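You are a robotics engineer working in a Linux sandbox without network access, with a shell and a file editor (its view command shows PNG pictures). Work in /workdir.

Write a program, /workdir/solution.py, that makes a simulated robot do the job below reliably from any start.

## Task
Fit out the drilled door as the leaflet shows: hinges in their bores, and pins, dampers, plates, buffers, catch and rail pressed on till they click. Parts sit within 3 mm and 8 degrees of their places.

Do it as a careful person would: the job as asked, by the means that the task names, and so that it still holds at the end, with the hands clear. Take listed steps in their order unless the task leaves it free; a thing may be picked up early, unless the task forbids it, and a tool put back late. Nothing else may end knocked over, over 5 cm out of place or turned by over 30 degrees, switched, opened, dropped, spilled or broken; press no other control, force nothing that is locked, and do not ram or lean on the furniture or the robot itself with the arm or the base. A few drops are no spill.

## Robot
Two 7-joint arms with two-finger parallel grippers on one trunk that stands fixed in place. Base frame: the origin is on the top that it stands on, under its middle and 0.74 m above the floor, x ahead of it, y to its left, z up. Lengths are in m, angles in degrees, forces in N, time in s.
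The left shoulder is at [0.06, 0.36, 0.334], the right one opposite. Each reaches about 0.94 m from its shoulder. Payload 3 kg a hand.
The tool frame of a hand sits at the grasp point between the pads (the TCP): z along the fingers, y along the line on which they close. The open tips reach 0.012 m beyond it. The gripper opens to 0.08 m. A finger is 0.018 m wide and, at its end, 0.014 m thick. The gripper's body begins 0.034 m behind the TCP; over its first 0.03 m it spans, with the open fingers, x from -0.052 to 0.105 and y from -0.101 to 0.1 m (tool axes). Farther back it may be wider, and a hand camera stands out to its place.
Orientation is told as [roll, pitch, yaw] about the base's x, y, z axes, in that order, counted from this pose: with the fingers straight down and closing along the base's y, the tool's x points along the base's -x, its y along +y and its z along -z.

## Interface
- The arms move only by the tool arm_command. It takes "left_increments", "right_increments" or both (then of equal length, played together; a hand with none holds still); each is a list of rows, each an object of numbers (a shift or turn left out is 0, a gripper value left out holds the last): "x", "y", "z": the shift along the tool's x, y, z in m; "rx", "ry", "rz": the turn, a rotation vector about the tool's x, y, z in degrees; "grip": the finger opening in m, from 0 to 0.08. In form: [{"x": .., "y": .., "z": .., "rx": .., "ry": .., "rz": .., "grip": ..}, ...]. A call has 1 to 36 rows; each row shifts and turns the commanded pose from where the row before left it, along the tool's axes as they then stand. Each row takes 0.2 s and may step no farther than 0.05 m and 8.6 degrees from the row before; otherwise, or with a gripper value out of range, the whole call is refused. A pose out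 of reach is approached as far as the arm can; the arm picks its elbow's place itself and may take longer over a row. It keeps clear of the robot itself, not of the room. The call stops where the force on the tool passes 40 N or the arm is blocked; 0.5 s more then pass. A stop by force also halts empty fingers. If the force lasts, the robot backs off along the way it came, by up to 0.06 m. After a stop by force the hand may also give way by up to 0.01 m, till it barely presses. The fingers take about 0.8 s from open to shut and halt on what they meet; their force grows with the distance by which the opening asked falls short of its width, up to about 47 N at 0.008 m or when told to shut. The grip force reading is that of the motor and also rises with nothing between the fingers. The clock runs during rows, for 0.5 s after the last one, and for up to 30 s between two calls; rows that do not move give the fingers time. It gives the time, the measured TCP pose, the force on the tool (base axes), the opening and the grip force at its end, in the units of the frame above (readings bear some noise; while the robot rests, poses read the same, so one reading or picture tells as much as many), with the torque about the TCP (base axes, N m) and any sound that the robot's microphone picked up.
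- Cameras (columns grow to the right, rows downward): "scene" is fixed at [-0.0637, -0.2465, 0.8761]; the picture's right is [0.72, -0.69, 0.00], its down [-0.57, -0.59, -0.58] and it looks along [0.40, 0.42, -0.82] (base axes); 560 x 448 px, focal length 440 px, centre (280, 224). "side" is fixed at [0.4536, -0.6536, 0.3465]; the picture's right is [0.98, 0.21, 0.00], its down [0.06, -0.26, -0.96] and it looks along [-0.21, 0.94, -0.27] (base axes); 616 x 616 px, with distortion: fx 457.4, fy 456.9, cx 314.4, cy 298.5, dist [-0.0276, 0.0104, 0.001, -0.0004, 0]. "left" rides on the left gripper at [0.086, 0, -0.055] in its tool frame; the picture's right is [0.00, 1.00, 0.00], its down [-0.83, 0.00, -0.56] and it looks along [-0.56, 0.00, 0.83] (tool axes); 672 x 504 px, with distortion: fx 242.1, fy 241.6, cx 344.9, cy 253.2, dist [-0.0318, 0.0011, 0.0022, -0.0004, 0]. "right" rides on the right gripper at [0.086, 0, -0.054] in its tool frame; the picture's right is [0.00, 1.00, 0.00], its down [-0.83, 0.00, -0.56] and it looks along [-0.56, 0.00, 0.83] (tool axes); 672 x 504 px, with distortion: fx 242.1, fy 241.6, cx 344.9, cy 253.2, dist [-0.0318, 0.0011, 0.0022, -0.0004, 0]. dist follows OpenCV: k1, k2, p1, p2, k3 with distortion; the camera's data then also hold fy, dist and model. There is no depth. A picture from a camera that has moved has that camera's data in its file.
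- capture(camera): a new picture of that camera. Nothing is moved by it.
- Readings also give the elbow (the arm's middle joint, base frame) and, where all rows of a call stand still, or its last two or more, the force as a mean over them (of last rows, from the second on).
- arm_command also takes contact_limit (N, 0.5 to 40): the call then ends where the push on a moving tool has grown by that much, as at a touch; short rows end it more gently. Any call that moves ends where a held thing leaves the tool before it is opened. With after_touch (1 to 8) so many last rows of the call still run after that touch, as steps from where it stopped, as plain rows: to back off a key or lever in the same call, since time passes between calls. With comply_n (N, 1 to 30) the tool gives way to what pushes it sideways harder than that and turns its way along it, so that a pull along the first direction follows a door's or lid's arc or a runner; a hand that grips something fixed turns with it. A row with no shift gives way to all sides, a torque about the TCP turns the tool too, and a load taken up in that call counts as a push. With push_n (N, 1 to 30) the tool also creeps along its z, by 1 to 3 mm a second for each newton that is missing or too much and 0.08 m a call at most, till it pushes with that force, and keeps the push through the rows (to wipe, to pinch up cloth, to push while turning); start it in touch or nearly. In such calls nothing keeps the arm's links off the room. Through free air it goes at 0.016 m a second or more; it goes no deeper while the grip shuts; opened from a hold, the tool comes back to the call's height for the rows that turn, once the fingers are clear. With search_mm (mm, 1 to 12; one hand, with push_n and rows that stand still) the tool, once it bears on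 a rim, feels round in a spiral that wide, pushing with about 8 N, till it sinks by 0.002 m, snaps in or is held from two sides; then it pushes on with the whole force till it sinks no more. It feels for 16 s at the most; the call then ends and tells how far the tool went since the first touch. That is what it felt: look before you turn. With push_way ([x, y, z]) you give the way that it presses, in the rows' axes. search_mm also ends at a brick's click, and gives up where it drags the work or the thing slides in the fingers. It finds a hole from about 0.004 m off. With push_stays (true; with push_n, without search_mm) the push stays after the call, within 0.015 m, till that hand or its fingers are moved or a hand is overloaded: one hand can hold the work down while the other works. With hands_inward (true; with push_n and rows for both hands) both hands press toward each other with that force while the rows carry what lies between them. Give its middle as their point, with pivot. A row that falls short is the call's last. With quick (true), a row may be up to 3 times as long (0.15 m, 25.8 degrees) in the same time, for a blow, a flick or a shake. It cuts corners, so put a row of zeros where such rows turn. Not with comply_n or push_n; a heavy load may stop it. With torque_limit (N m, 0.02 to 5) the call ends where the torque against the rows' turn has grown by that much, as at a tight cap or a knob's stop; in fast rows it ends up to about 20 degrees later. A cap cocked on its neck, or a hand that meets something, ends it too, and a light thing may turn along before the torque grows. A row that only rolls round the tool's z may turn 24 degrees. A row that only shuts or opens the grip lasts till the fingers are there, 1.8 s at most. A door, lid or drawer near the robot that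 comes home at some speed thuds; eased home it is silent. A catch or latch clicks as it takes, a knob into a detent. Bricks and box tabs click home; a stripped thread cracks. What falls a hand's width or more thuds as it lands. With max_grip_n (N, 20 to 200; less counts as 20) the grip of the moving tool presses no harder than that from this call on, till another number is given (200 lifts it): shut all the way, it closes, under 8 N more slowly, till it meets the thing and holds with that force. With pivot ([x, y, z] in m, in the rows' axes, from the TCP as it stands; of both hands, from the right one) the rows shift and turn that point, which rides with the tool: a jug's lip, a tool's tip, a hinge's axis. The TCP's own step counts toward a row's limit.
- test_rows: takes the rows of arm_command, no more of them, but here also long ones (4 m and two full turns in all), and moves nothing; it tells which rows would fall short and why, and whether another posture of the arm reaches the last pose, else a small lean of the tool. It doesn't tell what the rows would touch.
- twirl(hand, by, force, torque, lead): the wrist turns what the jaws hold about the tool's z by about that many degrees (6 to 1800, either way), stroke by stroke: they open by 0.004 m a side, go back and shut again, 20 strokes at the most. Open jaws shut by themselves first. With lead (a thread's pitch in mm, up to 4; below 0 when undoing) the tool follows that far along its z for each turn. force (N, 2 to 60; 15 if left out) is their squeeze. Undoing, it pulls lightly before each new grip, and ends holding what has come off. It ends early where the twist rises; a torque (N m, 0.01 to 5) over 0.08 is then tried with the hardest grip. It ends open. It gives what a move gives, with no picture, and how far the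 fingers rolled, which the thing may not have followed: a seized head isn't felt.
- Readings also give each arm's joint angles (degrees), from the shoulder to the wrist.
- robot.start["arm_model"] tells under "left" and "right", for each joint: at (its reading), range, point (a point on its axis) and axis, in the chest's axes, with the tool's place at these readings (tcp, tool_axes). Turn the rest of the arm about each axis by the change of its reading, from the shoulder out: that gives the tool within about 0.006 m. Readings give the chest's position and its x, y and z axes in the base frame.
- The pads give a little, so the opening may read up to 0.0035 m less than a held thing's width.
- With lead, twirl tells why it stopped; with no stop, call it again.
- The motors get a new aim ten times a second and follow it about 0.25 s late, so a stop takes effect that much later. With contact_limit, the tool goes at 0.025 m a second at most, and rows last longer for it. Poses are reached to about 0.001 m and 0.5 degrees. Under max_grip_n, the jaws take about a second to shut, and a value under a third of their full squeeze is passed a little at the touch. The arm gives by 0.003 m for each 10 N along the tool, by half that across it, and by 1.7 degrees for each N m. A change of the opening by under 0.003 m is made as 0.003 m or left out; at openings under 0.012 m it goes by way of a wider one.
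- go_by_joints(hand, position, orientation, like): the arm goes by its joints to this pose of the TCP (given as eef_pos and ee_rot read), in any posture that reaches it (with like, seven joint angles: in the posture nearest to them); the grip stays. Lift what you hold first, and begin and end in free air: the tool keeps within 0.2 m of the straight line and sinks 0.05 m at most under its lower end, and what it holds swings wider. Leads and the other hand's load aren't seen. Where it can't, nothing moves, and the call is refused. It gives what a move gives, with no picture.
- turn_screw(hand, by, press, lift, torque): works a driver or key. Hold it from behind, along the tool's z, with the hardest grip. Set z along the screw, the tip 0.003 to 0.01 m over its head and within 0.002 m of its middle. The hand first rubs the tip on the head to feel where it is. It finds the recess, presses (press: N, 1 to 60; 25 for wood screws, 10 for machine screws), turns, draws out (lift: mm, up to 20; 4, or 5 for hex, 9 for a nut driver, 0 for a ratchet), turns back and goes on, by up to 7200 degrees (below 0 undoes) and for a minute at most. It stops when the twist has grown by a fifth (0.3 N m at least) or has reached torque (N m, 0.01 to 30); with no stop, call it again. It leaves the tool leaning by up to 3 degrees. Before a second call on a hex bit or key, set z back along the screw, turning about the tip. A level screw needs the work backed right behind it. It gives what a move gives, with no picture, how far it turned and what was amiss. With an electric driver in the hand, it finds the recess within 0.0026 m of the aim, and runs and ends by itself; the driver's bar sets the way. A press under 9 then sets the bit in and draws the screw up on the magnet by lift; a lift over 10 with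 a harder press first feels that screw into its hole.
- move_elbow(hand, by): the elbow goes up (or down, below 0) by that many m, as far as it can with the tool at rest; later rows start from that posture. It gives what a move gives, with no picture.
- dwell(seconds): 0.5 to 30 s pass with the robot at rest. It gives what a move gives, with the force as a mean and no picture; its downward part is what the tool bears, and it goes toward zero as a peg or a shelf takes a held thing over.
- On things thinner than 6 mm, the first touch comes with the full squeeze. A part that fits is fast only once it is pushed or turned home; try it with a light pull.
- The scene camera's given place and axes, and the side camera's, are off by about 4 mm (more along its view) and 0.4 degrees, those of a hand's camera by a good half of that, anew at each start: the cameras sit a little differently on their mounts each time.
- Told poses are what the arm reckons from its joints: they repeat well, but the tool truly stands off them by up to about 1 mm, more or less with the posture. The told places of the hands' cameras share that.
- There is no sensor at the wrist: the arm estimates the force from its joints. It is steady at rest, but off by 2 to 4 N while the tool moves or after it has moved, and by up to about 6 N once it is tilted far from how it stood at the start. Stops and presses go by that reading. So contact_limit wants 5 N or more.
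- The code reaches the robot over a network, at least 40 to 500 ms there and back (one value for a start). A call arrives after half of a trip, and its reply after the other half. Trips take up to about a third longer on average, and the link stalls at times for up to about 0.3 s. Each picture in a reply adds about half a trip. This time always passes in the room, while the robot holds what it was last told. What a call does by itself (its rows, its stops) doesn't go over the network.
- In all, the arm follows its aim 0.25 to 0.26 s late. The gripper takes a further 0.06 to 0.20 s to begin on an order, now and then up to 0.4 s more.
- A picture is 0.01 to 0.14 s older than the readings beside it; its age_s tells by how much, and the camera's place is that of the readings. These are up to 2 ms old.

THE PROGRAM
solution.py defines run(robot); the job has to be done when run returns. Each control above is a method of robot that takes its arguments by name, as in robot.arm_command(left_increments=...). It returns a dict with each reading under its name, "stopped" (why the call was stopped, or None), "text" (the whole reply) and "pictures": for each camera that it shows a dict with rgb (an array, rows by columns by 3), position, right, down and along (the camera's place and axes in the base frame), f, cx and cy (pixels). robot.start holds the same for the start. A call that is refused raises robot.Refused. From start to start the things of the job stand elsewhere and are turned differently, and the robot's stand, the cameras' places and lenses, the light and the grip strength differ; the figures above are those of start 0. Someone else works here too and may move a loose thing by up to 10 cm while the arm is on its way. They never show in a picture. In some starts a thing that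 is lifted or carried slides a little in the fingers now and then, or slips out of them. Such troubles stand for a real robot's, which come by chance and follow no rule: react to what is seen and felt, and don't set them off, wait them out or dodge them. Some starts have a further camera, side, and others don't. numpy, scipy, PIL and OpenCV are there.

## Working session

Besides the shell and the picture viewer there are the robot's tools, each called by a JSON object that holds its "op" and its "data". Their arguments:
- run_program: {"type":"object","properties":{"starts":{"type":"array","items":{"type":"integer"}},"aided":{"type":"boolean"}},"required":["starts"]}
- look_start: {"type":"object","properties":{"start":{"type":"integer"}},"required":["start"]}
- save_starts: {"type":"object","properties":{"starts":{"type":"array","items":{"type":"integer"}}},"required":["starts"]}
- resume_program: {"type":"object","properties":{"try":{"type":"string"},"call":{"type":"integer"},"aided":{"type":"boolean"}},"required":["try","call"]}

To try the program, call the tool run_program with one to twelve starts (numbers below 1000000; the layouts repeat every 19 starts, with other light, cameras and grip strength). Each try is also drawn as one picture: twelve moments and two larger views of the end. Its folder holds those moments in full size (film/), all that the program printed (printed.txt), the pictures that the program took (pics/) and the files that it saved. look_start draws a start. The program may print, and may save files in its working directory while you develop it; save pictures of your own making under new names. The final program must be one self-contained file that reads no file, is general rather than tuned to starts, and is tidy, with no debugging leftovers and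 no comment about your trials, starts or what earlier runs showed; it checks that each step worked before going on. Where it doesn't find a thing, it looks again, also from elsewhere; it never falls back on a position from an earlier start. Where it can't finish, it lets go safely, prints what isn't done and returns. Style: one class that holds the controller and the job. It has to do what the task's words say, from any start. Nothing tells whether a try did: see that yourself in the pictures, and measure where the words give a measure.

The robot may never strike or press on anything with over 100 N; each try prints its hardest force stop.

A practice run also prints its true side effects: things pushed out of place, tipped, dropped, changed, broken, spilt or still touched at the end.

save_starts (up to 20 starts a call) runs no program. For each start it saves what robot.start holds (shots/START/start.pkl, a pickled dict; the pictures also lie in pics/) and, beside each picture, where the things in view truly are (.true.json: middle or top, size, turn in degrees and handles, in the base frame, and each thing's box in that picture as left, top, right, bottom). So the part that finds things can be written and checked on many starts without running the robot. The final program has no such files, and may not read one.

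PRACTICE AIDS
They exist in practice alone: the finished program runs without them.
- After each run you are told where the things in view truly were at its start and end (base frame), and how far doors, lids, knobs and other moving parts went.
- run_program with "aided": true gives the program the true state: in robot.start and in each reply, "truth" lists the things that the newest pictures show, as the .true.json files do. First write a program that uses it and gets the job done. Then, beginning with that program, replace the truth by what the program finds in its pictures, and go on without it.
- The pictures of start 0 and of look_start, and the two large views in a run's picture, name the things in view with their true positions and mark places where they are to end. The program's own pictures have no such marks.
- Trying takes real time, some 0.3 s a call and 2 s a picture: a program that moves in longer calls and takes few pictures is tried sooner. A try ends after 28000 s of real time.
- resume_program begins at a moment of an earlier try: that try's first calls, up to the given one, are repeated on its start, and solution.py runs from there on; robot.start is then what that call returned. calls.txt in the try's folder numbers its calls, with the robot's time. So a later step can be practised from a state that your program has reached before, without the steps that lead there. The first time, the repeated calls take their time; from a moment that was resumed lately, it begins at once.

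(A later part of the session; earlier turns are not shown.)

View /workdir/pics/a.png

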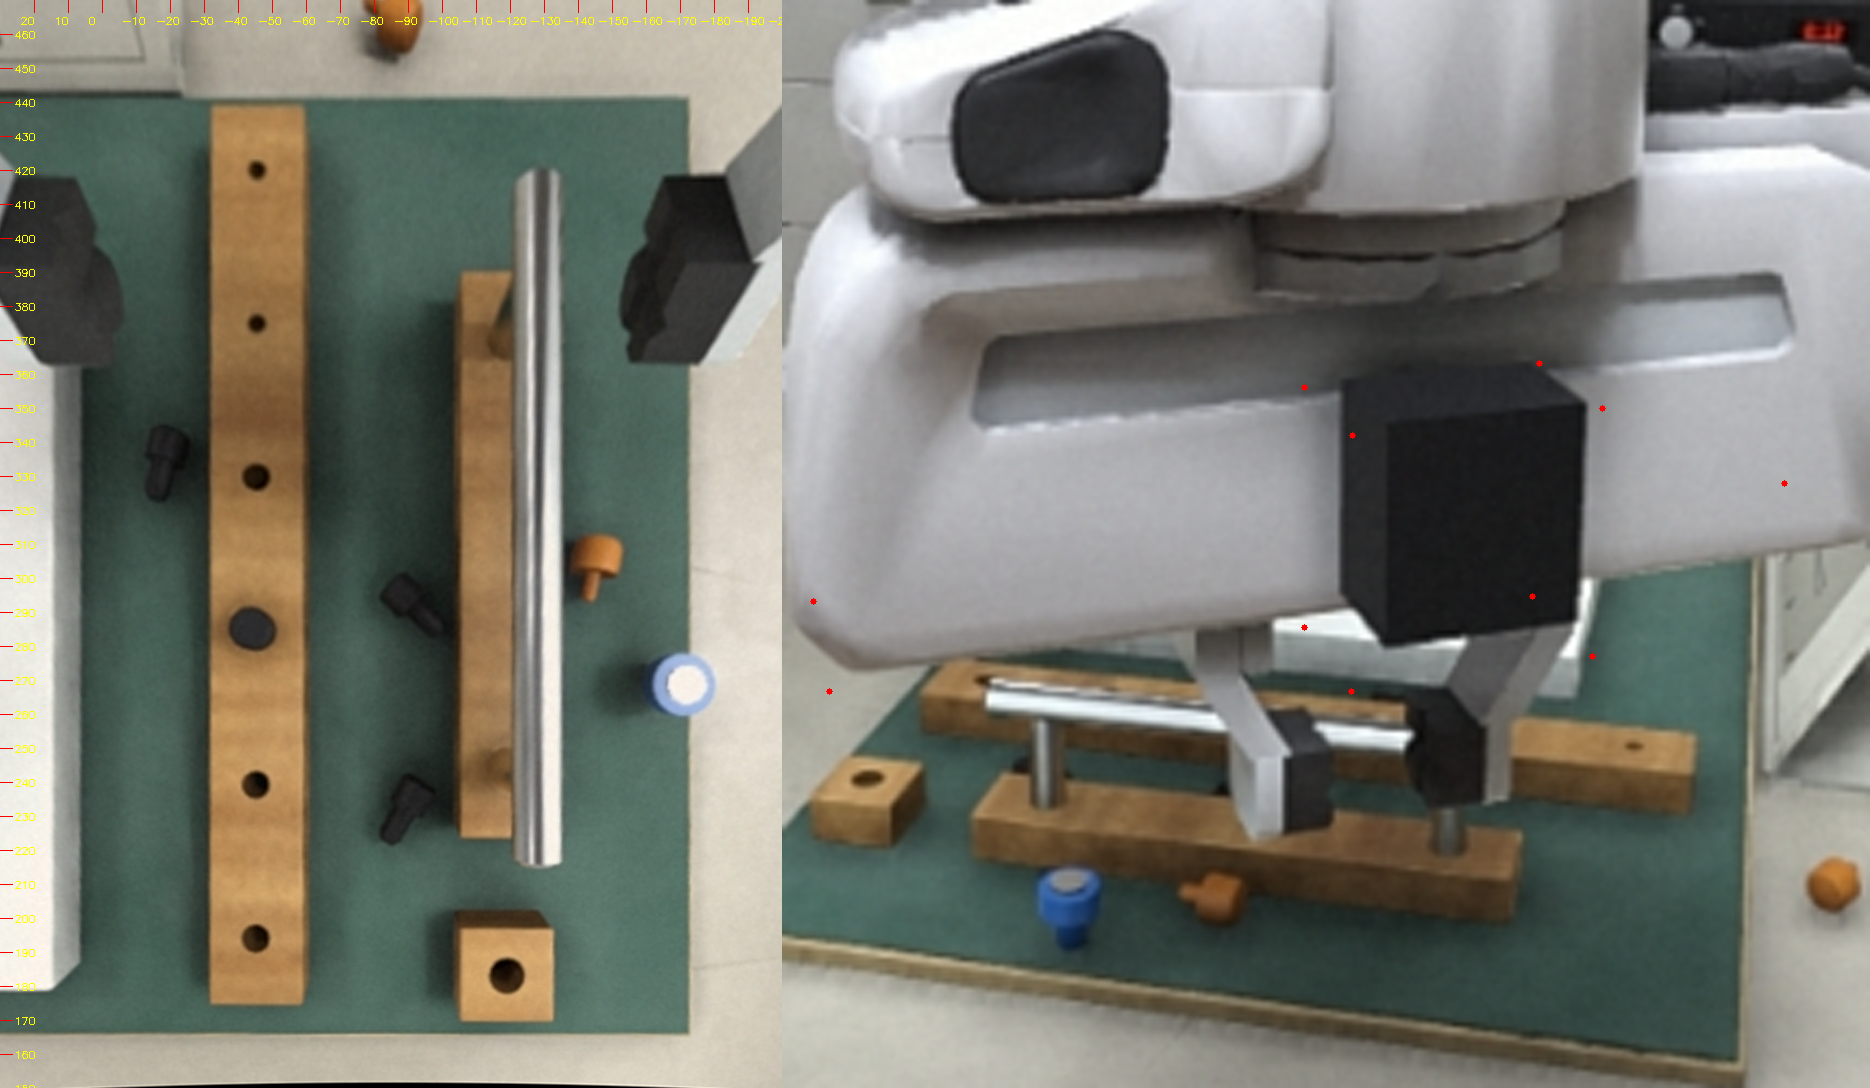

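```bash
cd /workdir; ls -la . dev runs shots | head -120
```

```text
.:
total 36
drwxr-xr-x  7 agent agent 4096 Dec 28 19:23 .
drwxr-xr-x 22 root  root  4096 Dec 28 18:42 ..
drwxr-xr-x  3 agent agent 4096 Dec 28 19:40 dev
drwxr-xr-x  2 agent agent 4096 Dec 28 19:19 pics
drwxr-xr-x  8 agent agent 4096 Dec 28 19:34 runs
drwxr-xr-x 21 agent agent 4096 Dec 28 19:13 shots
-rw-r--r--  1 agent agent 2774 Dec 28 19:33 solution.py
drwxr-xr-x  3 agent agent 4096 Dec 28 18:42 start0

dev:
total 72
drwxr-xr-x 3 agent agent 4096 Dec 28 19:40 .
drwxr-xr-x 7 agent agent 4096 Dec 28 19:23 ..
drwxr-xr-x 2 agent agent 4096 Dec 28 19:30 __pycache__
-rw-r--r-- 1 agent agent 2377 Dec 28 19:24 base.py
-rw-r--r-- 1 agent agent  200 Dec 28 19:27 c2left.npy
-rw-r--r-- 1 agent agent 3581 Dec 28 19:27 cal0.py
-rw-r--r-- 1 agent agent 1254 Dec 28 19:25 crop.py
-rw-r--r-- 1 agent agent  644 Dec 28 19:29 d2.py
-rw-r--r-- 1 agent agent 2106 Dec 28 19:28 dims.py
-rw-r--r-- 1 agent agent 2432 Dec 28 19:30 ex.py
-rw-r--r-- 1 agent agent 1008 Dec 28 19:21 gv.py
-rw-r--r-- 1 agent agent 1110 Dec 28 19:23 kin.py
-rw-r--r-- 1 agent agent  675 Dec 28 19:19 leafrect.py
-rw-r--r-- 1 agent agent  449 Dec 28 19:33 mont.py
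-rwxr-xr-x 1 agent agent  297 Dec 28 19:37 pr.sh
-rw-r--r-- 1 agent agent 1270 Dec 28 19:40 t1.py
-rw-r--r-- 1 agent agent 5396 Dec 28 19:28 vis0.py

runs:
total 32
drwxr-xr-x 8 agent agent 4096 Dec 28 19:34 .
drwxr-xr-x 7 agent agent 4096 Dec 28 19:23 ..
drwxr-xr-x 4 agent agent 4096 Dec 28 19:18 002_start0
drwxr-xr-x 4 agent agent 4096 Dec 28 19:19 003_start0
drwxr-xr-x 4 agent agent 4096 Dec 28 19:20 004_start0
drwxr-xr-x 4 agent agent 4096 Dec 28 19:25 005_start2
drwxr-xr-x 4 agent agent 4096 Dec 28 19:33 006_start4
drwxr-xr-x 4 agent agent 4096 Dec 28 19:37 007_start4

shots:
total 84
drwxr-xr-x 21 agent agent 4096 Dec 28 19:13 .
drwxr-xr-x  7 agent agent 4096 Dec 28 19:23 ..
drwxr-xr-x  3 agent agent 4096 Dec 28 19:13 0
drwxr-xr-x  3 agent agent 4096 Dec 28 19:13 1
drwxr-xr-x  3 agent agent 4096 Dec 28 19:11 10
drwxr-xr-x  3 agent agent 4096 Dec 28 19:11 11
drwxr-xr-x  3 agent agent 4096 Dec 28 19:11 12
drwxr-xr-x  3 agent agent 4096 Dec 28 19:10 13
drwxr-xr-x  3 agent agent 4096 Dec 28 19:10 14
drwxr-xr-x  3 agent agent 4096 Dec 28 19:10 15
drwxr-xr-x  3 agent agent 4096 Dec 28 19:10 16
drwxr-xr-x  3 agent agent 4096 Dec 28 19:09 17
drwxr-xr-x  3 agent agent 4096 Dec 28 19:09 18
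drwxr-xr-x  3 agent agent 4096 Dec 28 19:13 2
drwxr-xr-x  3 agent agent 4096 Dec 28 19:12 3
drwxr-xr-x  3 agent agent 4096 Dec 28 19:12 4
drwxr-xr-x  3 agent agent 4096 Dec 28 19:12 5
drwxr-xr-x  3 agent agent 4096 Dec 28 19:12 6
drwxr-xr-x  3 agent agent 4096 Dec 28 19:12 7
drwxr-xr-x  3 agent agent 4096 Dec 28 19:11 8
drwxr-xr-x  3 agent agent 4096 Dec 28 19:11 9
```

```bash
cd /workdir/dev; cat base.py ex.py kin.py
```

```text
import numpy as np, cv2, pickle, os, time
from scipy.spatial.transform import Rotation as Rot
R0 = np.diag([-1.0, 1.0, -1.0])
def rpy(r=0, p=0, y=0):
    return Rot.from_euler('xyz', [r, p, y], degrees=True).as_matrix() @ R0
class Base:
    def __init__(s, robot):
        s.robot = robot; s.last = robot.start; s.n = 0; s.t0 = time.time()
        s.cmd = {h: s.pose(h) for h in ('left', 'right')}
    def pose(s, h):
        return np.array(s.last[h + '_eef_pos'], float), rpy(*s.last[h + '_ee_rot'])
    def rows(s, p0, Ra, p1, Rb, step=0.04, turn=8.0):
        rv = Rot.from_matrix(Ra.T @ Rb).as_rotvec()
        n = max(1, int(np.ceil(max(np.linalg.norm(p1 - p0) / step, np.degrees(np.linalg.norm(rv)) / turn))))
        out = []; R = Ra
        for i in range(n):
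            d = R.T @ (p1 - p0) / n; w = np.degrees(rv) / n
            out.append(dict(x=d[0], y=d[1], z=d[2], rx=w[0], ry=w[1], rz=w[2]))
            R = R @ Rot.from_rotvec(rv / n).as_matrix()
        return [{k: float(v) for k, v in r.items()} for r in out]
    def move(s, h, p, R=None, grip=None, step=0.04, **kw):
        p0, Ra = s.pose(h)
        R = Ra if R is None else R
        rows = s.rows(p0, Ra, np.array(p, float), R, step)
        if grip is not None: rows[0]['grip'] = grip
        for i in range(0, len(rows), 36):
            s.last = s.robot.arm_command(**{h + '_increments': rows[i:i + 36]}, **kw)
        q, Q = s.pose(h)
        print('move', h, np.round(p, 4), 'err', np.round((q - p) * 1000, 1), np.round(Rot.from_matrix(Q @ R.T).as_rotvec(degrees=True), 2), s.last['stopped'], s.last[h + '_contact_force'], s.last[h + '_joint angles'], 't', s.last['time'], 'wall', round(time.time()-s.t0,1))
        return s.last
    def snap(s, cam, name):
        r = s.robot.capture(camera=cam)
        p = r['pictures'][cam]
        pickle.dump(dict(pic=p, truth=r.get('truth'), pose={h: s.pose(h) for h in ('left','right')}, read={k: v for k, v in s.last.items() if k not in ('pictures', 'truth')}), open(name + '.pkl', 'wb'))
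        return p

    def up(s, h, z=0.34):
        p, R = s.pose(h); s.move(h, [p[0], p[1], z], R)
    def view(s, h, target, yaw, z, off, name, pitch=0):
        R = Rot.from_euler('z', yaw, degrees=True).as_matrix() @ rpy(0, pitch, 0)
        d = rpy(0, 0, yaw)[:, 0]
        s.move(h, np.array([target[0], target[1], z]) - off * d, R)
        s.snap(h, name)
import sys; sys.path.insert(0, '/workdir/dev')
from base import *
from vis0 import frame, inv, put, rot
np.set_printoptions(precision=1, suppress=True, linewidth=160)
def RZ(a): return rot([0, 0, np.radians(a)])
def tool(p, yaw=0, tilt=0):
    """tilt>0: camera side down"""
    return frame(RZ(yaw) @ rpy(0, -tilt, 0), p)
class Ex(Base):
    def T(s, h):
        p, R = s.pose(h); return frame(R, p * 1000)
    def rep(s, h, tag):
        r = s.last; extra = [l for l in r['text'].split('\n') if not l.startswith(('left_', 'right_', 'chest', 'time', 'left j', 'right j'))]
        print(tag, h[0], s.T(h)[:3, 3], r[h + '_ee_rot'], 'F', r[h + '_contact_force'], 'gap', round(r[h + '_finger_gap'] * 1000, 1), r[h + '_gripper_force'], 'q', np.round(r[h + '_joint angles']).astype(int), 't', r['time'], extra)
    def go(s, h, T, grip=None, step=40, quiet=False, **kw):
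        p0, Ra = s.cmd[h]
        rows = s.rows(p0, Ra, T[:3, 3] / 1000, T[:3, :3], step / 1000)
        if grip is not None: rows[0]['grip'] = grip / 1000
        for i in range(0, len(rows), 36):
            s.last = s.robot.arm_command(**{h + '_increments': rows[i:i + 36]}, **kw)
        s.cmd[h] = s.pose(h)
        if not quiet or s.last['stopped']: s.rep(h, 'go %s' % T[:3, 3])
    def call(s, h, rows, tag='call', **kw):
        s.last = s.robot.arm_command(**{h + '_increments': rows}, **kw); s.cmd[h] = s.pose(h); s.rep(h, tag)
    def grip(s, h, w, **kw): s.call(h, [dict(grip=w / 1000)], 'grip', **kw)
    def lift(s, h, dz, **kw): s.go(h, frame(p=(0, 0, dz)) @ s.T(h), **kw)
    def truth(s, name, near=None):
        L = [o for o in s.last.get('truth', s.robot.start['truth']) if o['name'] == name]
        if near is not None: L.sort(key=lambda o: np.linalg.norm(np.array(o['centre'][:2]) * 1000 - near[:2]))
        return L
    def tell(s, h, name, tag):
        r = s.robot.capture(camera=h); p = r['pictures'][h]
        pickle.dump(dict(pic=p, truth=r.get('truth'), T=s.T(h)), open(tag + '.pkl', 'wb'))
        L = [o for o in r['truth'] if o['name'] == name]; c = s.T(h)[:3, 3]
        L.sort(key=lambda o: np.linalg.norm(np.array(o['centre']) * 1000 - c))
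        print('   TRUTH', tag, [(o['centre'], o['yaw'], o['tilt']) for o in L[:1]])
    def home(s, y0):
        s.up('right'); s.up('left'); s.cmd = {h: s.pose(h) for h in s.cmd}
        s.go('right', tool((400, -400, 340)), quiet=True); s.go('left', tool((400, 450, 340)), quiet=True)
import numpy as np, pickle
from scipy.spatial.transform import Rotation as Rot
class Arm:
    def __init__(s, m, chest):
        s.at=np.array(m['at']); s.rng=np.array(m['range']); s.pt=np.array(m['point'])+chest
        s.ax=np.array(m['axis']); s.ax/=np.linalg.norm(s.ax,axis=1)[:,None]
        s.tcp=np.array(m['tcp'])+chest; s.R=np.array(m['tool_axes'])
    def fk(s,q):
        R=np.eye(3); t=np.zeros(3); P=[];A=[]
        for i in range(7):
            P.append(R@s.pt[i]+t); A.append(R@s.ax[i])
            r=Rot.from_rotvec(s.ax[i]*np.radians(q[i]-s.at[i])).as_matrix()
            t=t+R@(s.pt[i]-r@s.pt[i]); R=R@r
        return R@s.tcp+t, R@s.R.T, np.array(P), np.array(A)
if __name__=='__main__':
    np.set_printoptions(precision=4,suppress=True)
    for st in (0,5):
      d=pickle.load(open(f'shots/{st}/start.pkl','rb'))
      for h in ('left','right'):
        a=Arm(d['arm_model'][h],np.array(d['chest position']))
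        p,R,P,A=a.fk(np.zeros(7)); print(h,p,R,P,A,sep='\n')
      print(a.fk([56.2, 74.3, 3.4, 25.5, -3.4, 79.9, 57.8])[0], a.fk([35.3, 4.5, 6.5, 147.7, 18.4, 44.6, 26.7])[0])
```

```bash
cd /workdir/dev; cat vis0.py cal0.py dims.py crop.py mont.py pr.sh
```

```text
import numpy as np, cv2
from types import SimpleNamespace as NS
from scipy.spatial.transform import Rotation as Rot
def rot(v): return cv2.Rodrigues(np.asarray(v, float))[0]
def frame(R=np.eye(3), p=(0,0,0)):
    T=np.eye(4); T[:3,:3]=R; T[:3,3]=p; return T
def inv(T): return frame(T[:3,:3].T, -T[:3,:3].T@T[:3,3])
def put(T,P): return np.asarray(P)@T[:3,:3].T+T[:3,3]
def box(x0,x1,y0,y1,z0,z1): return ('box',np.array([x0,y0,z0],float),np.array([x1,y1,z1],float))
def cyl(r,z0,z1,x=0,y=0): return ('cyl',np.array([x-r,y-r,z0],float),np.array([x+r,y+r,z1],float))
def line(a,b,step=1.5):
    a,b=np.array(a,float),np.array(b,float); L=np.linalg.norm(b-a)+1e-9; n=max(1,round(L/step))
    return np.c_[a+(b-a)*((np.arange(n)+.5)/n)[:,None],np.tile((b-a)/L,(n,1))]
def ring(c,r,axis=2,step=1.5):
    n=max(12,round(2*np.pi*r/step)); a=np.arange(n)*2*np.pi/n; e=np.roll(np.eye(3),2-axis,axis=0)
    e=np.eye(3)[[(axis+1)%3,(axis+2)%3]]
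    return np.c_[c+r*np.c_[np.cos(a),np.sin(a)]@e, np.c_[-np.sin(a),np.cos(a)]@e]
def loop(x0,x1,y0,y1,z):
    c=[(x0,y0,z),(x1,y0,z),(x1,y1,z),(x0,y1,z)]
    return np.vstack([line(c[i-1],c[i]) for i in range(4)])
def shape(solids,marks=()):
    E=list(marks)
    for k,lo,hi in solids:
        for z in (lo[2],hi[2]):
            E.append(loop(lo[0],hi[0],lo[1],hi[1],z) if k=='box' else ring(np.r_[(lo+hi)[:2]/2,z],(hi-lo)[0]/2))
        if k=='box': E+=[line((x,y,lo[2]),(x,y,hi[2])) for x in (lo[0],hi[0]) for y in (lo[1],hi[1])]
    return NS(solids=solids,edges=np.vstack(E))
def hidden(P,eye,solids):
    D=eye-P; D=D/np.linalg.norm(D,axis=1,keepdims=True)+1e-9; out=np.zeros(len(P),bool)
    for k,lo,hi in solids:
        a,b=(lo+.1-P)/D,(hi-.1-P)/D; t0,t1=np.minimum(a,b),np.maximum(a,b)
        if k=='cyl':
            o=P[:,:2]-(lo+hi)[:2]/2; A=(D[:,:2]**2).sum(1); B=(o*D[:,:2]).sum(1)
            root=np.sqrt(np.maximum(B*B-A*((o*o).sum(1)-((hi-lo)[0]/2-.1)**2),0))
            t0[:,:2],t1[:,:2]=((-B-root)/A)[:,None],((-B+root)/A)[:,None]
        out|=t1.min(1)>np.maximum(t0.max(1),0)+1e-3
    return out
def outline(sh,eye):
    E=[sh.edges]
    for k,lo,hi in sh.solids:
        if k=='cyl':
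            c,r=(lo+hi)[:2]/2,(hi-lo)[0]/2; d=eye[:2]-c; a=np.arctan2(d[1],d[0]); w=np.arccos(min(1,r/np.hypot(*d)))
            for s in (a-w,a+w):
                x,y=c+r*np.array([np.cos(s),np.sin(s)]); E.append(line((x,y,lo[2]),(x,y,hi[2])))
    E=np.vstack(E)
    return E[~hidden(E[:,:3],eye,sh.solids)]
def view(p,c=np.zeros(6)):
    R=Rot.from_matrix(np.array([p['right'],p['down'],p['along']]).T).as_matrix()
    T=frame(R,np.array(p['position'])*1000)@frame(rot(np.radians(c[3:6])),c[:3])
    I=cv2.GaussianBlur(np.log(p['rgb'].astype('f4')+25),(0,0),0.9)
    gx,gy=cv2.Sobel(I,-1,1,0,scale=1/8),cv2.Sobel(I,-1,0,1,scale=1/8)
    J=np.dstack([(gx*gx-gy*gy).mean(2),(2*gx*gy).mean(2)])
    return NS(T=T,f=np.array([p['f'],p.get('fy',p['f'])]),c=np.array([p['cx'],p['cy']]),dist=p.get('dist',np.zeros(5)),rgb=p['rgb'],J=J,noise=np.sqrt(np.median(np.hypot(J[...,0],J[...,1]))))
def project(v,P):
    d=(P-v.T[:3,3])@v.T[:3,:3]; x,y=d[...,0]/d[...,2],d[...,1]/d[...,2]
    k1,k2,p1,p2,k3=v.dist; r=x*x+y*y; g=1+r*(k1+r*(k2+r*k3))
    return np.stack([x*g+2*p1*x*y+p2*(r+2*x*x),y*g+p1*(r+2*y*y)+2*p2*x*y],-1)*v.f+v.c
def sample(im,uv): return cv2.remap(im,uv.astype('f4'),None,cv2.INTER_LINEAR)
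def probe(v,P,D,sigma):
    uv=project(v,P); t=project(v,P+.5*D)-uv; L=np.linalg.norm(t,axis=1); n=t[:,::-1]*[1,-1]/(L[:,None]+1e-9)
    s=np.arange(-2.5*sigma-1,2.5*sigma+1.01,.5)
    J=sample(v.J,uv[:,None]+s[:,None]*n[:,None])
    m=np.hypot(J[...,0],J[...,1])+1e-12; cos=(J[...,0]*(n[:,:1]**2-n[:,1:]**2)+J[...,1]*2*n[:,:1]*n[:,1:])/m
    g=np.sqrt(m); a,b,c=g[:,:-2],g[:,1:-1],g[:,2:]
    off=s[1:-1]+.25*(a-c)/np.minimum(a-2*b+c,-1e-9)
    w=((b>=a)&(b>c))*b*b/(b*b+(3*v.noise)**2)*np.maximum(cos[:,1:-1],0)**2*np.exp(-.5*np.minimum((off/sigma)**2,50))
    i=w.argmax(1); k=np.arange(len(i))
    return uv,n,np.clip(off[k,i],-3*sigma,3*sigma),w[k,i],L
def fit(sh,T,views,free=range(6),sigmas=(3,2,2,1.5,1,1,.8,.8)):
    free=list(free)
    for sg in sigmas:
        A=[];b=[];W=[]; c=put(T,sh.edges[:,:3].mean(0))
        for v in views:
            E=outline(sh,put(inv(T),v.T[:3,3])); P=put(T,E[:,:3])
            uv,n,off,w,L=probe(v,P,E[:,3:]@T[:3,:3].T,sg)
            G=np.stack([((project(v,P+e*.1)-uv)*n).sum(1)*10 for e in np.eye(3)],1)
            A.append(np.c_[G,np.cross(P-c,G)/20]); b.append(off); W.append(w)
        A,b,W=np.vstack(A)[:,free],np.concatenate(b),np.concatenate(W)
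        x=np.zeros(6); x[free]=np.linalg.solve(A.T@(A*W[:,None])+np.eye(len(free))*.5,A.T@(W*b))
        R=rot(x[3:]/20); T=frame(R,c+x[:3]-R@c)@T
    return T,W.mean()
def draw(v,sh,T,half=45,S=4,dots=True):
    c=put(T,(sh.edges[:,:3].min(0)+sh.edges[:,:3].max(0))/2); o=v.T[:3,3]; a=c-o; dist=np.linalg.norm(a); a/=dist
    r=np.cross(a,[0,0,1.0]); r/=np.linalg.norm(r); d=np.cross(a,r)
    g=np.arange(-half,half,1/S); X,Y=np.meshgrid(g,g)
    im=cv2.remap(np.ascontiguousarray(v.rgb[...,::-1]),project(v,c+X[...,None]*r+Y[...,None]*d).astype('f4'),None,cv2.INTER_CUBIC)
    im=np.clip(255*(im/255.)**.75,0,255).astype('u1')
    if dots:
        P=put(T,outline(sh,put(inv(T),o))[:,:3])-o; P=P*dist/(P@a)[:,None]
        for x,y in zip((P@r+half)*S,(P@d+half)*S): cv2.circle(im,(int(x*8),int(y*8)),8,(0,0,255),-1,cv2.LINE_AA,3)
    return im
import pickle,cv2,numpy as np,sys
sys.path.insert(0,'/workdir/dev')
from leafrect import proj
from crop import load
from scipy.optimize import least_squares
from scipy.spatial.transform import Rotation as Rot
from scipy.ndimage import map_coordinates
np.set_printoptions(precision=2,suppress=True,linewidth=150)
def corr(p,c):
    R=np.array([p['right'],p['down'],p['along']]).T
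    q=dict(p); q['position']=np.array(p['position'])+R@c[:3]/1000
    R=R@Rot.from_rotvec(c[3:6],degrees=True).as_matrix()
    q['right'],q['down'],q['along']=R.T
    if len(c)>6: q['f']=p['f']*(1+c[6]/100); q['fy']=p['fy']*(1+c[6]/100); q['cx']=p['cx']+c[7]; q['cy']=p['cy']+c[8]
    return q
if __name__=='__main__':
    D=[load('005_start2',f'cal{k}') for k in range(9)]
    H=np.array([[87.5,105,17.5],[87.5,-105,17.5],[81.5,129,3.6],[81.5,81,3.6],[81.5,-81,3.6],[81.5,-129,3.6],[-25,64,3.6],[-25,-64,3.6],[-88,0,4.6],[-90,155,2.6],[-90,-155,2.6]],float)
    C=np.array([290,-5,27.])
    p=D[7]['pic']; g=np.mgrid[130:-130:-.33,200:-200:-.33]
    u,v=proj(p,np.stack([g[0]+290,g[1]-5,27+0*g[0]],-1)/1000)
    cv2.imwrite('pics/a.png',cv2.remap(p['rgb'][...,::-1].copy(),u.astype('f4'),v.astype('f4'),cv2.INTER_CUBIC))
    c=np.array([0,0.5,3.8,0,0,0.18,0,0,0]); a=np.linspace(0,2*np.pi,24,endpoint=False); N=np.stack([np.cos(a),np.sin(a),0*a],-1)
    for it,w in enumerate((5,4,3,2,1.5,1.5)):
        obs=[]
        for k,d in enumerate(D):
            q=corr(d['pic'],c); I=d['pic']['rgb'][...,2].astype(float)
            for j,h in enumerate(H):
                ctr=C+[h[0],h[1],0]
                u,v=proj(q,ctr/1000)
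                if not(25<u<645 and 15<v<(295 if abs(u-345)>70 else 400) ) or np.linalg.norm(ctr/1000-q['position'])>.26: continue
                if it==0:
                    G=np.mgrid[-9:9:.3,-9:9:.3]*(1 if j>1 else 3); P=np.stack([G[0],G[1],0*G[0]],-1)+ctr
                    u,v=proj(q,P/1000); s=map_coordinates(I,[v,u],order=1); m=s<0.55*np.median(s) if j>1 else s<.55*np.percentile(s,90)
                    if j<2 or not m.any(): continue
                    ctr=P[m].mean(0)
                t=np.arange(-min(w,h[2]*.8),min(w,2.5),.05); P=ctr+N[:,None]*(h[2]+t)[None,:,None]
                u,v=proj(q,P/1000); s=map_coordinates(I,[v,u],order=1)
                lo=s[:,:3].mean(1,keepdims=True); hi=s[:,-3:].mean(1,keepdims=True)
                i=np.argmax(s>(lo+hi)/2,1); ok=(hi-lo)[:,0]>40
                if ok.mean()<.9: continue
                for n in np.where(ok)[0]: obs.append((k,j,u[n,i[n]],v[n,i[n]]))
        obs=np.array(obs); K=obs[:,0].astype(int); J=obs[:,1].astype(int)
        def res(x):
            cc=x[:9]; HH=x[10:43].reshape(11,3); off=x[43:].reshape(9,3); r=np.zeros(len(obs))
            for k in range(9):
                m=K==k; q=corr(D[k]['pic'],cc)
                xy=cv2.undistortPoints(obs[m,2:][:,None],np.array([[q['f'],0,q['cx']],[0,q['fy'],q['cy']],[0,0,1]]),np.array(q['dist']))[:,0]
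                ray=xy[:,:1]*q['right']+xy[:,1:]*q['down']+q['along']; o=q['position']*1000+off[k]
                P=o+ray*((x[9]-o[2])/ray[:,2:])
                r[m]=np.hypot(*(P[:,:2]-C[:2]-HH[J[m],:2]).T)-HH[J[m],2]
            return np.r_[r,(x[10:43]-H.ravel())*.001,x[43:]*1.0,(x[9]-27)*float(sys.argv[2]),x[6:9]*float(sys.argv[1])]
        s=least_squares(res,np.r_[c,C[2],H.ravel(),np.zeros(27)],loss='soft_l1',f_scale=.3)
        c=s.x[:9]; C[2]=s.x[9]; H=s.x[10:43].reshape(11,3)
        print(it,len(obs),np.std(s.fun[:len(obs)]),c,C[2])
    print(H,np.bincount(J)//24); print(s.x[43:].reshape(9,3)); np.save('dev/c2left.npy',c)
import sys; sys.path.insert(0,'/workdir/dev')
from vis0 import *
from crop import load
np.set_printoptions(precision=2,suppress=True,linewidth=150)
c=np.array([0.29,-1.64,6.08,-0.15,-0.06,0.38])
def hinge(r=17,zc=11,zf=13,f0=-14,f1=2,k0=-4,k1=16,ky=9,zk=21,a0=3,a1=15,ay=8,top=70,hr=3.8,d1=33,d2=55,dr=2.5):
    return shape([cyl(r,0,zc),box(f0,f1,-33,33,zc,zf),box(k0,k1,-ky,ky,zf,zk),box(a0,a1,-ay,ay,zk,top)],[ring((-6,s*24,zf),hr) for s in (1,-1)]+[ring((a0,0,z),dr,0) for z in (d1,d2)])
def damper(sx=9,sy=11,h=22,ix=6.4,iy=8.4,b0=-22,by=8,bz0=0,bz=20,dx=-15.5,dr=4.5):
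    return shape([box(-sx,sx,-sy,sy,0,h),box(b0,-sx,-by,by,bz0,bz)],[loop(-ix,ix,-iy,iy,h),ring((dx,0,bz+.5),dr)])
def plate(sx=9,sy=11,h=20,ix=6.4,iy=8.4,p1=12,p0=9,py=26,pz0=0,pz=24):
    return shape([box(-sx,sx,-sy,sy,0,h),box(p0,p1,-py,py,pz0,pz)],[loop(-ix,ix,-iy,iy,h)])
import inspect
def run(fn,name,ctr,yaw,half,S,fixed=(),free=range(6),start={}):
    V=[view(load('005_start2',f'{name}{k}')['pic'],c) for k in range(5)]
    par={k:p.default for k,p in inspect.signature(fn).parameters.items()}; par.update(start)
    sh=fn(**par); mid=(sh.edges[:,:3].min(0)+sh.edges[:,:3].max(0))/2
    T=frame(rot([0,0,np.radians(yaw+90)]),ctr)@frame(p=-mid)
    def score(sh,T,sg):
        tot=[]
        for v in V:
            E=outline(sh,put(inv(T),v.T[:3,3])); tot.append(probe(v,put(T,E[:,:3]),E[:,3:]@T[:3,:3].T,sg)[3])
        return np.concatenate(tot).mean()
    for it,(sg,st) in enumerate(((2,1),(1.5,.5),(1.2,.5),(1,.25),(1,.25))):
        T,s=fit(fn(**par),T,V,free)
        for k in par:
            if k in fixed: continue
            vals=par[k]+st*np.arange(-3,4); par[k]=float(vals[np.argmax([score(fn(**{**par,k:x}),T,sg) for x in vals])])
    print(name,s,par,T[:3,3],Rot.from_matrix(T[:3,:3]).as_euler('xyz',degrees=True))
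    return np.hstack([draw(v,fn(**par),T,half,S) for v in V])
if __name__=='__main__':
  cv2.imwrite('pics/a.png',np.vstack([run(hinge,'hinge',(484,430,35),140,45,4,('r',),(0,1,5)),run(damper,'damp',(346,450,11),136,22.5,8,(),(0,1,5)),run(plate,'plate',(460,282,21),61,30,6,(),(0,1,5))]))
import pickle,cv2,numpy as np,sys
sys.path.insert(0,'/workdir/dev')
from leafrect import proj
def load(run,n): return pickle.load(open(f'/workdir/runs/{run}/{n}.pkl','rb'))
def crop(p,c,half,S=6,gain=1.0):
    """virtual pinhole aimed at c, up = world z"""
    c=np.array(c,float); a=c-np.array(p['position']); a/=np.linalg.norm(a)
    r=np.cross(a,[0,0,1.0]); r/=np.linalg.norm(r); d=np.cross(a,r)
    g=np.arange(-half,half,1/S)/1000; X,Y=np.meshgrid(g,g)
    u,v=proj(p,c+X[...,None]*r+Y[...,None]*d)
    im=cv2.remap(np.ascontiguousarray(p['rgb'][...,::-1]),u.astype('f4'),v.astype('f4'),cv2.INTER_CUBIC)
    return np.clip(255*(im/255.)**gain,0,255).astype('u1')
if __name__=='__main__':
    R='005_start2'
    rows=[np.hstack([crop(load(R,f'hinge{k}')['pic'],[.484,.429,.035],45,4,.8) for k in range(5)]),
      np.hstack([crop(load(R,f'damp{k}')['pic'],[.346,.449,.011],22.5,8,.8) for k in range(5)]),
      np.hstack([crop(load(R,f'plate{k}')['pic'],[.46,.281,.021],30,6,.7) for k in range(5)]),
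      np.hstack([crop(load(R,n)['pic'],c,18,10,.7) for n,c in (('catch0',[.332,-.397,.011]),('buf0',[.421,-.286,.016]),('buf1',[.421,-.286,.016]),('pin0',[.331,-.215,.015]),('pin1',[.331,-.215,.015]))])]
    cv2.imwrite('pics/a.png',np.vstack(rows))
import sys; sys.path.insert(0,'/workdir/dev')
from crop import *
run=sys.argv[1]; names=sys.argv[2:]
ims=[]
for n in names:
    im=load(run,n)['pic']['rgb'][::-1,::-1,::-1][110:390,177:477]
    im=cv2.resize(im,None,fx=1.5,fy=1.5,interpolation=cv2.INTER_CUBIC); cv2.putText(im,n,(5,20),0,.7,(0,0,255),2); ims.append(im)
while len(ims)%4: ims.append(ims[0]*0)
cv2.imwrite('pics/a.png',np.vstack([np.hstack(ims[i:i+4]) for i in range(0,len(ims),4)]))
#!/bin/bash
d=$(ls -d /workdir/runs/* | sort | tail -1); echo $d
sed -e 's/the force on the tool changed by as much as was asked; the commanded pose now lies on the row.s line, as far along as the tool got/TOUCH/' -e 's/; the commanded pose is now the measured one//' $d/printed.txt | cut -c1-260
```

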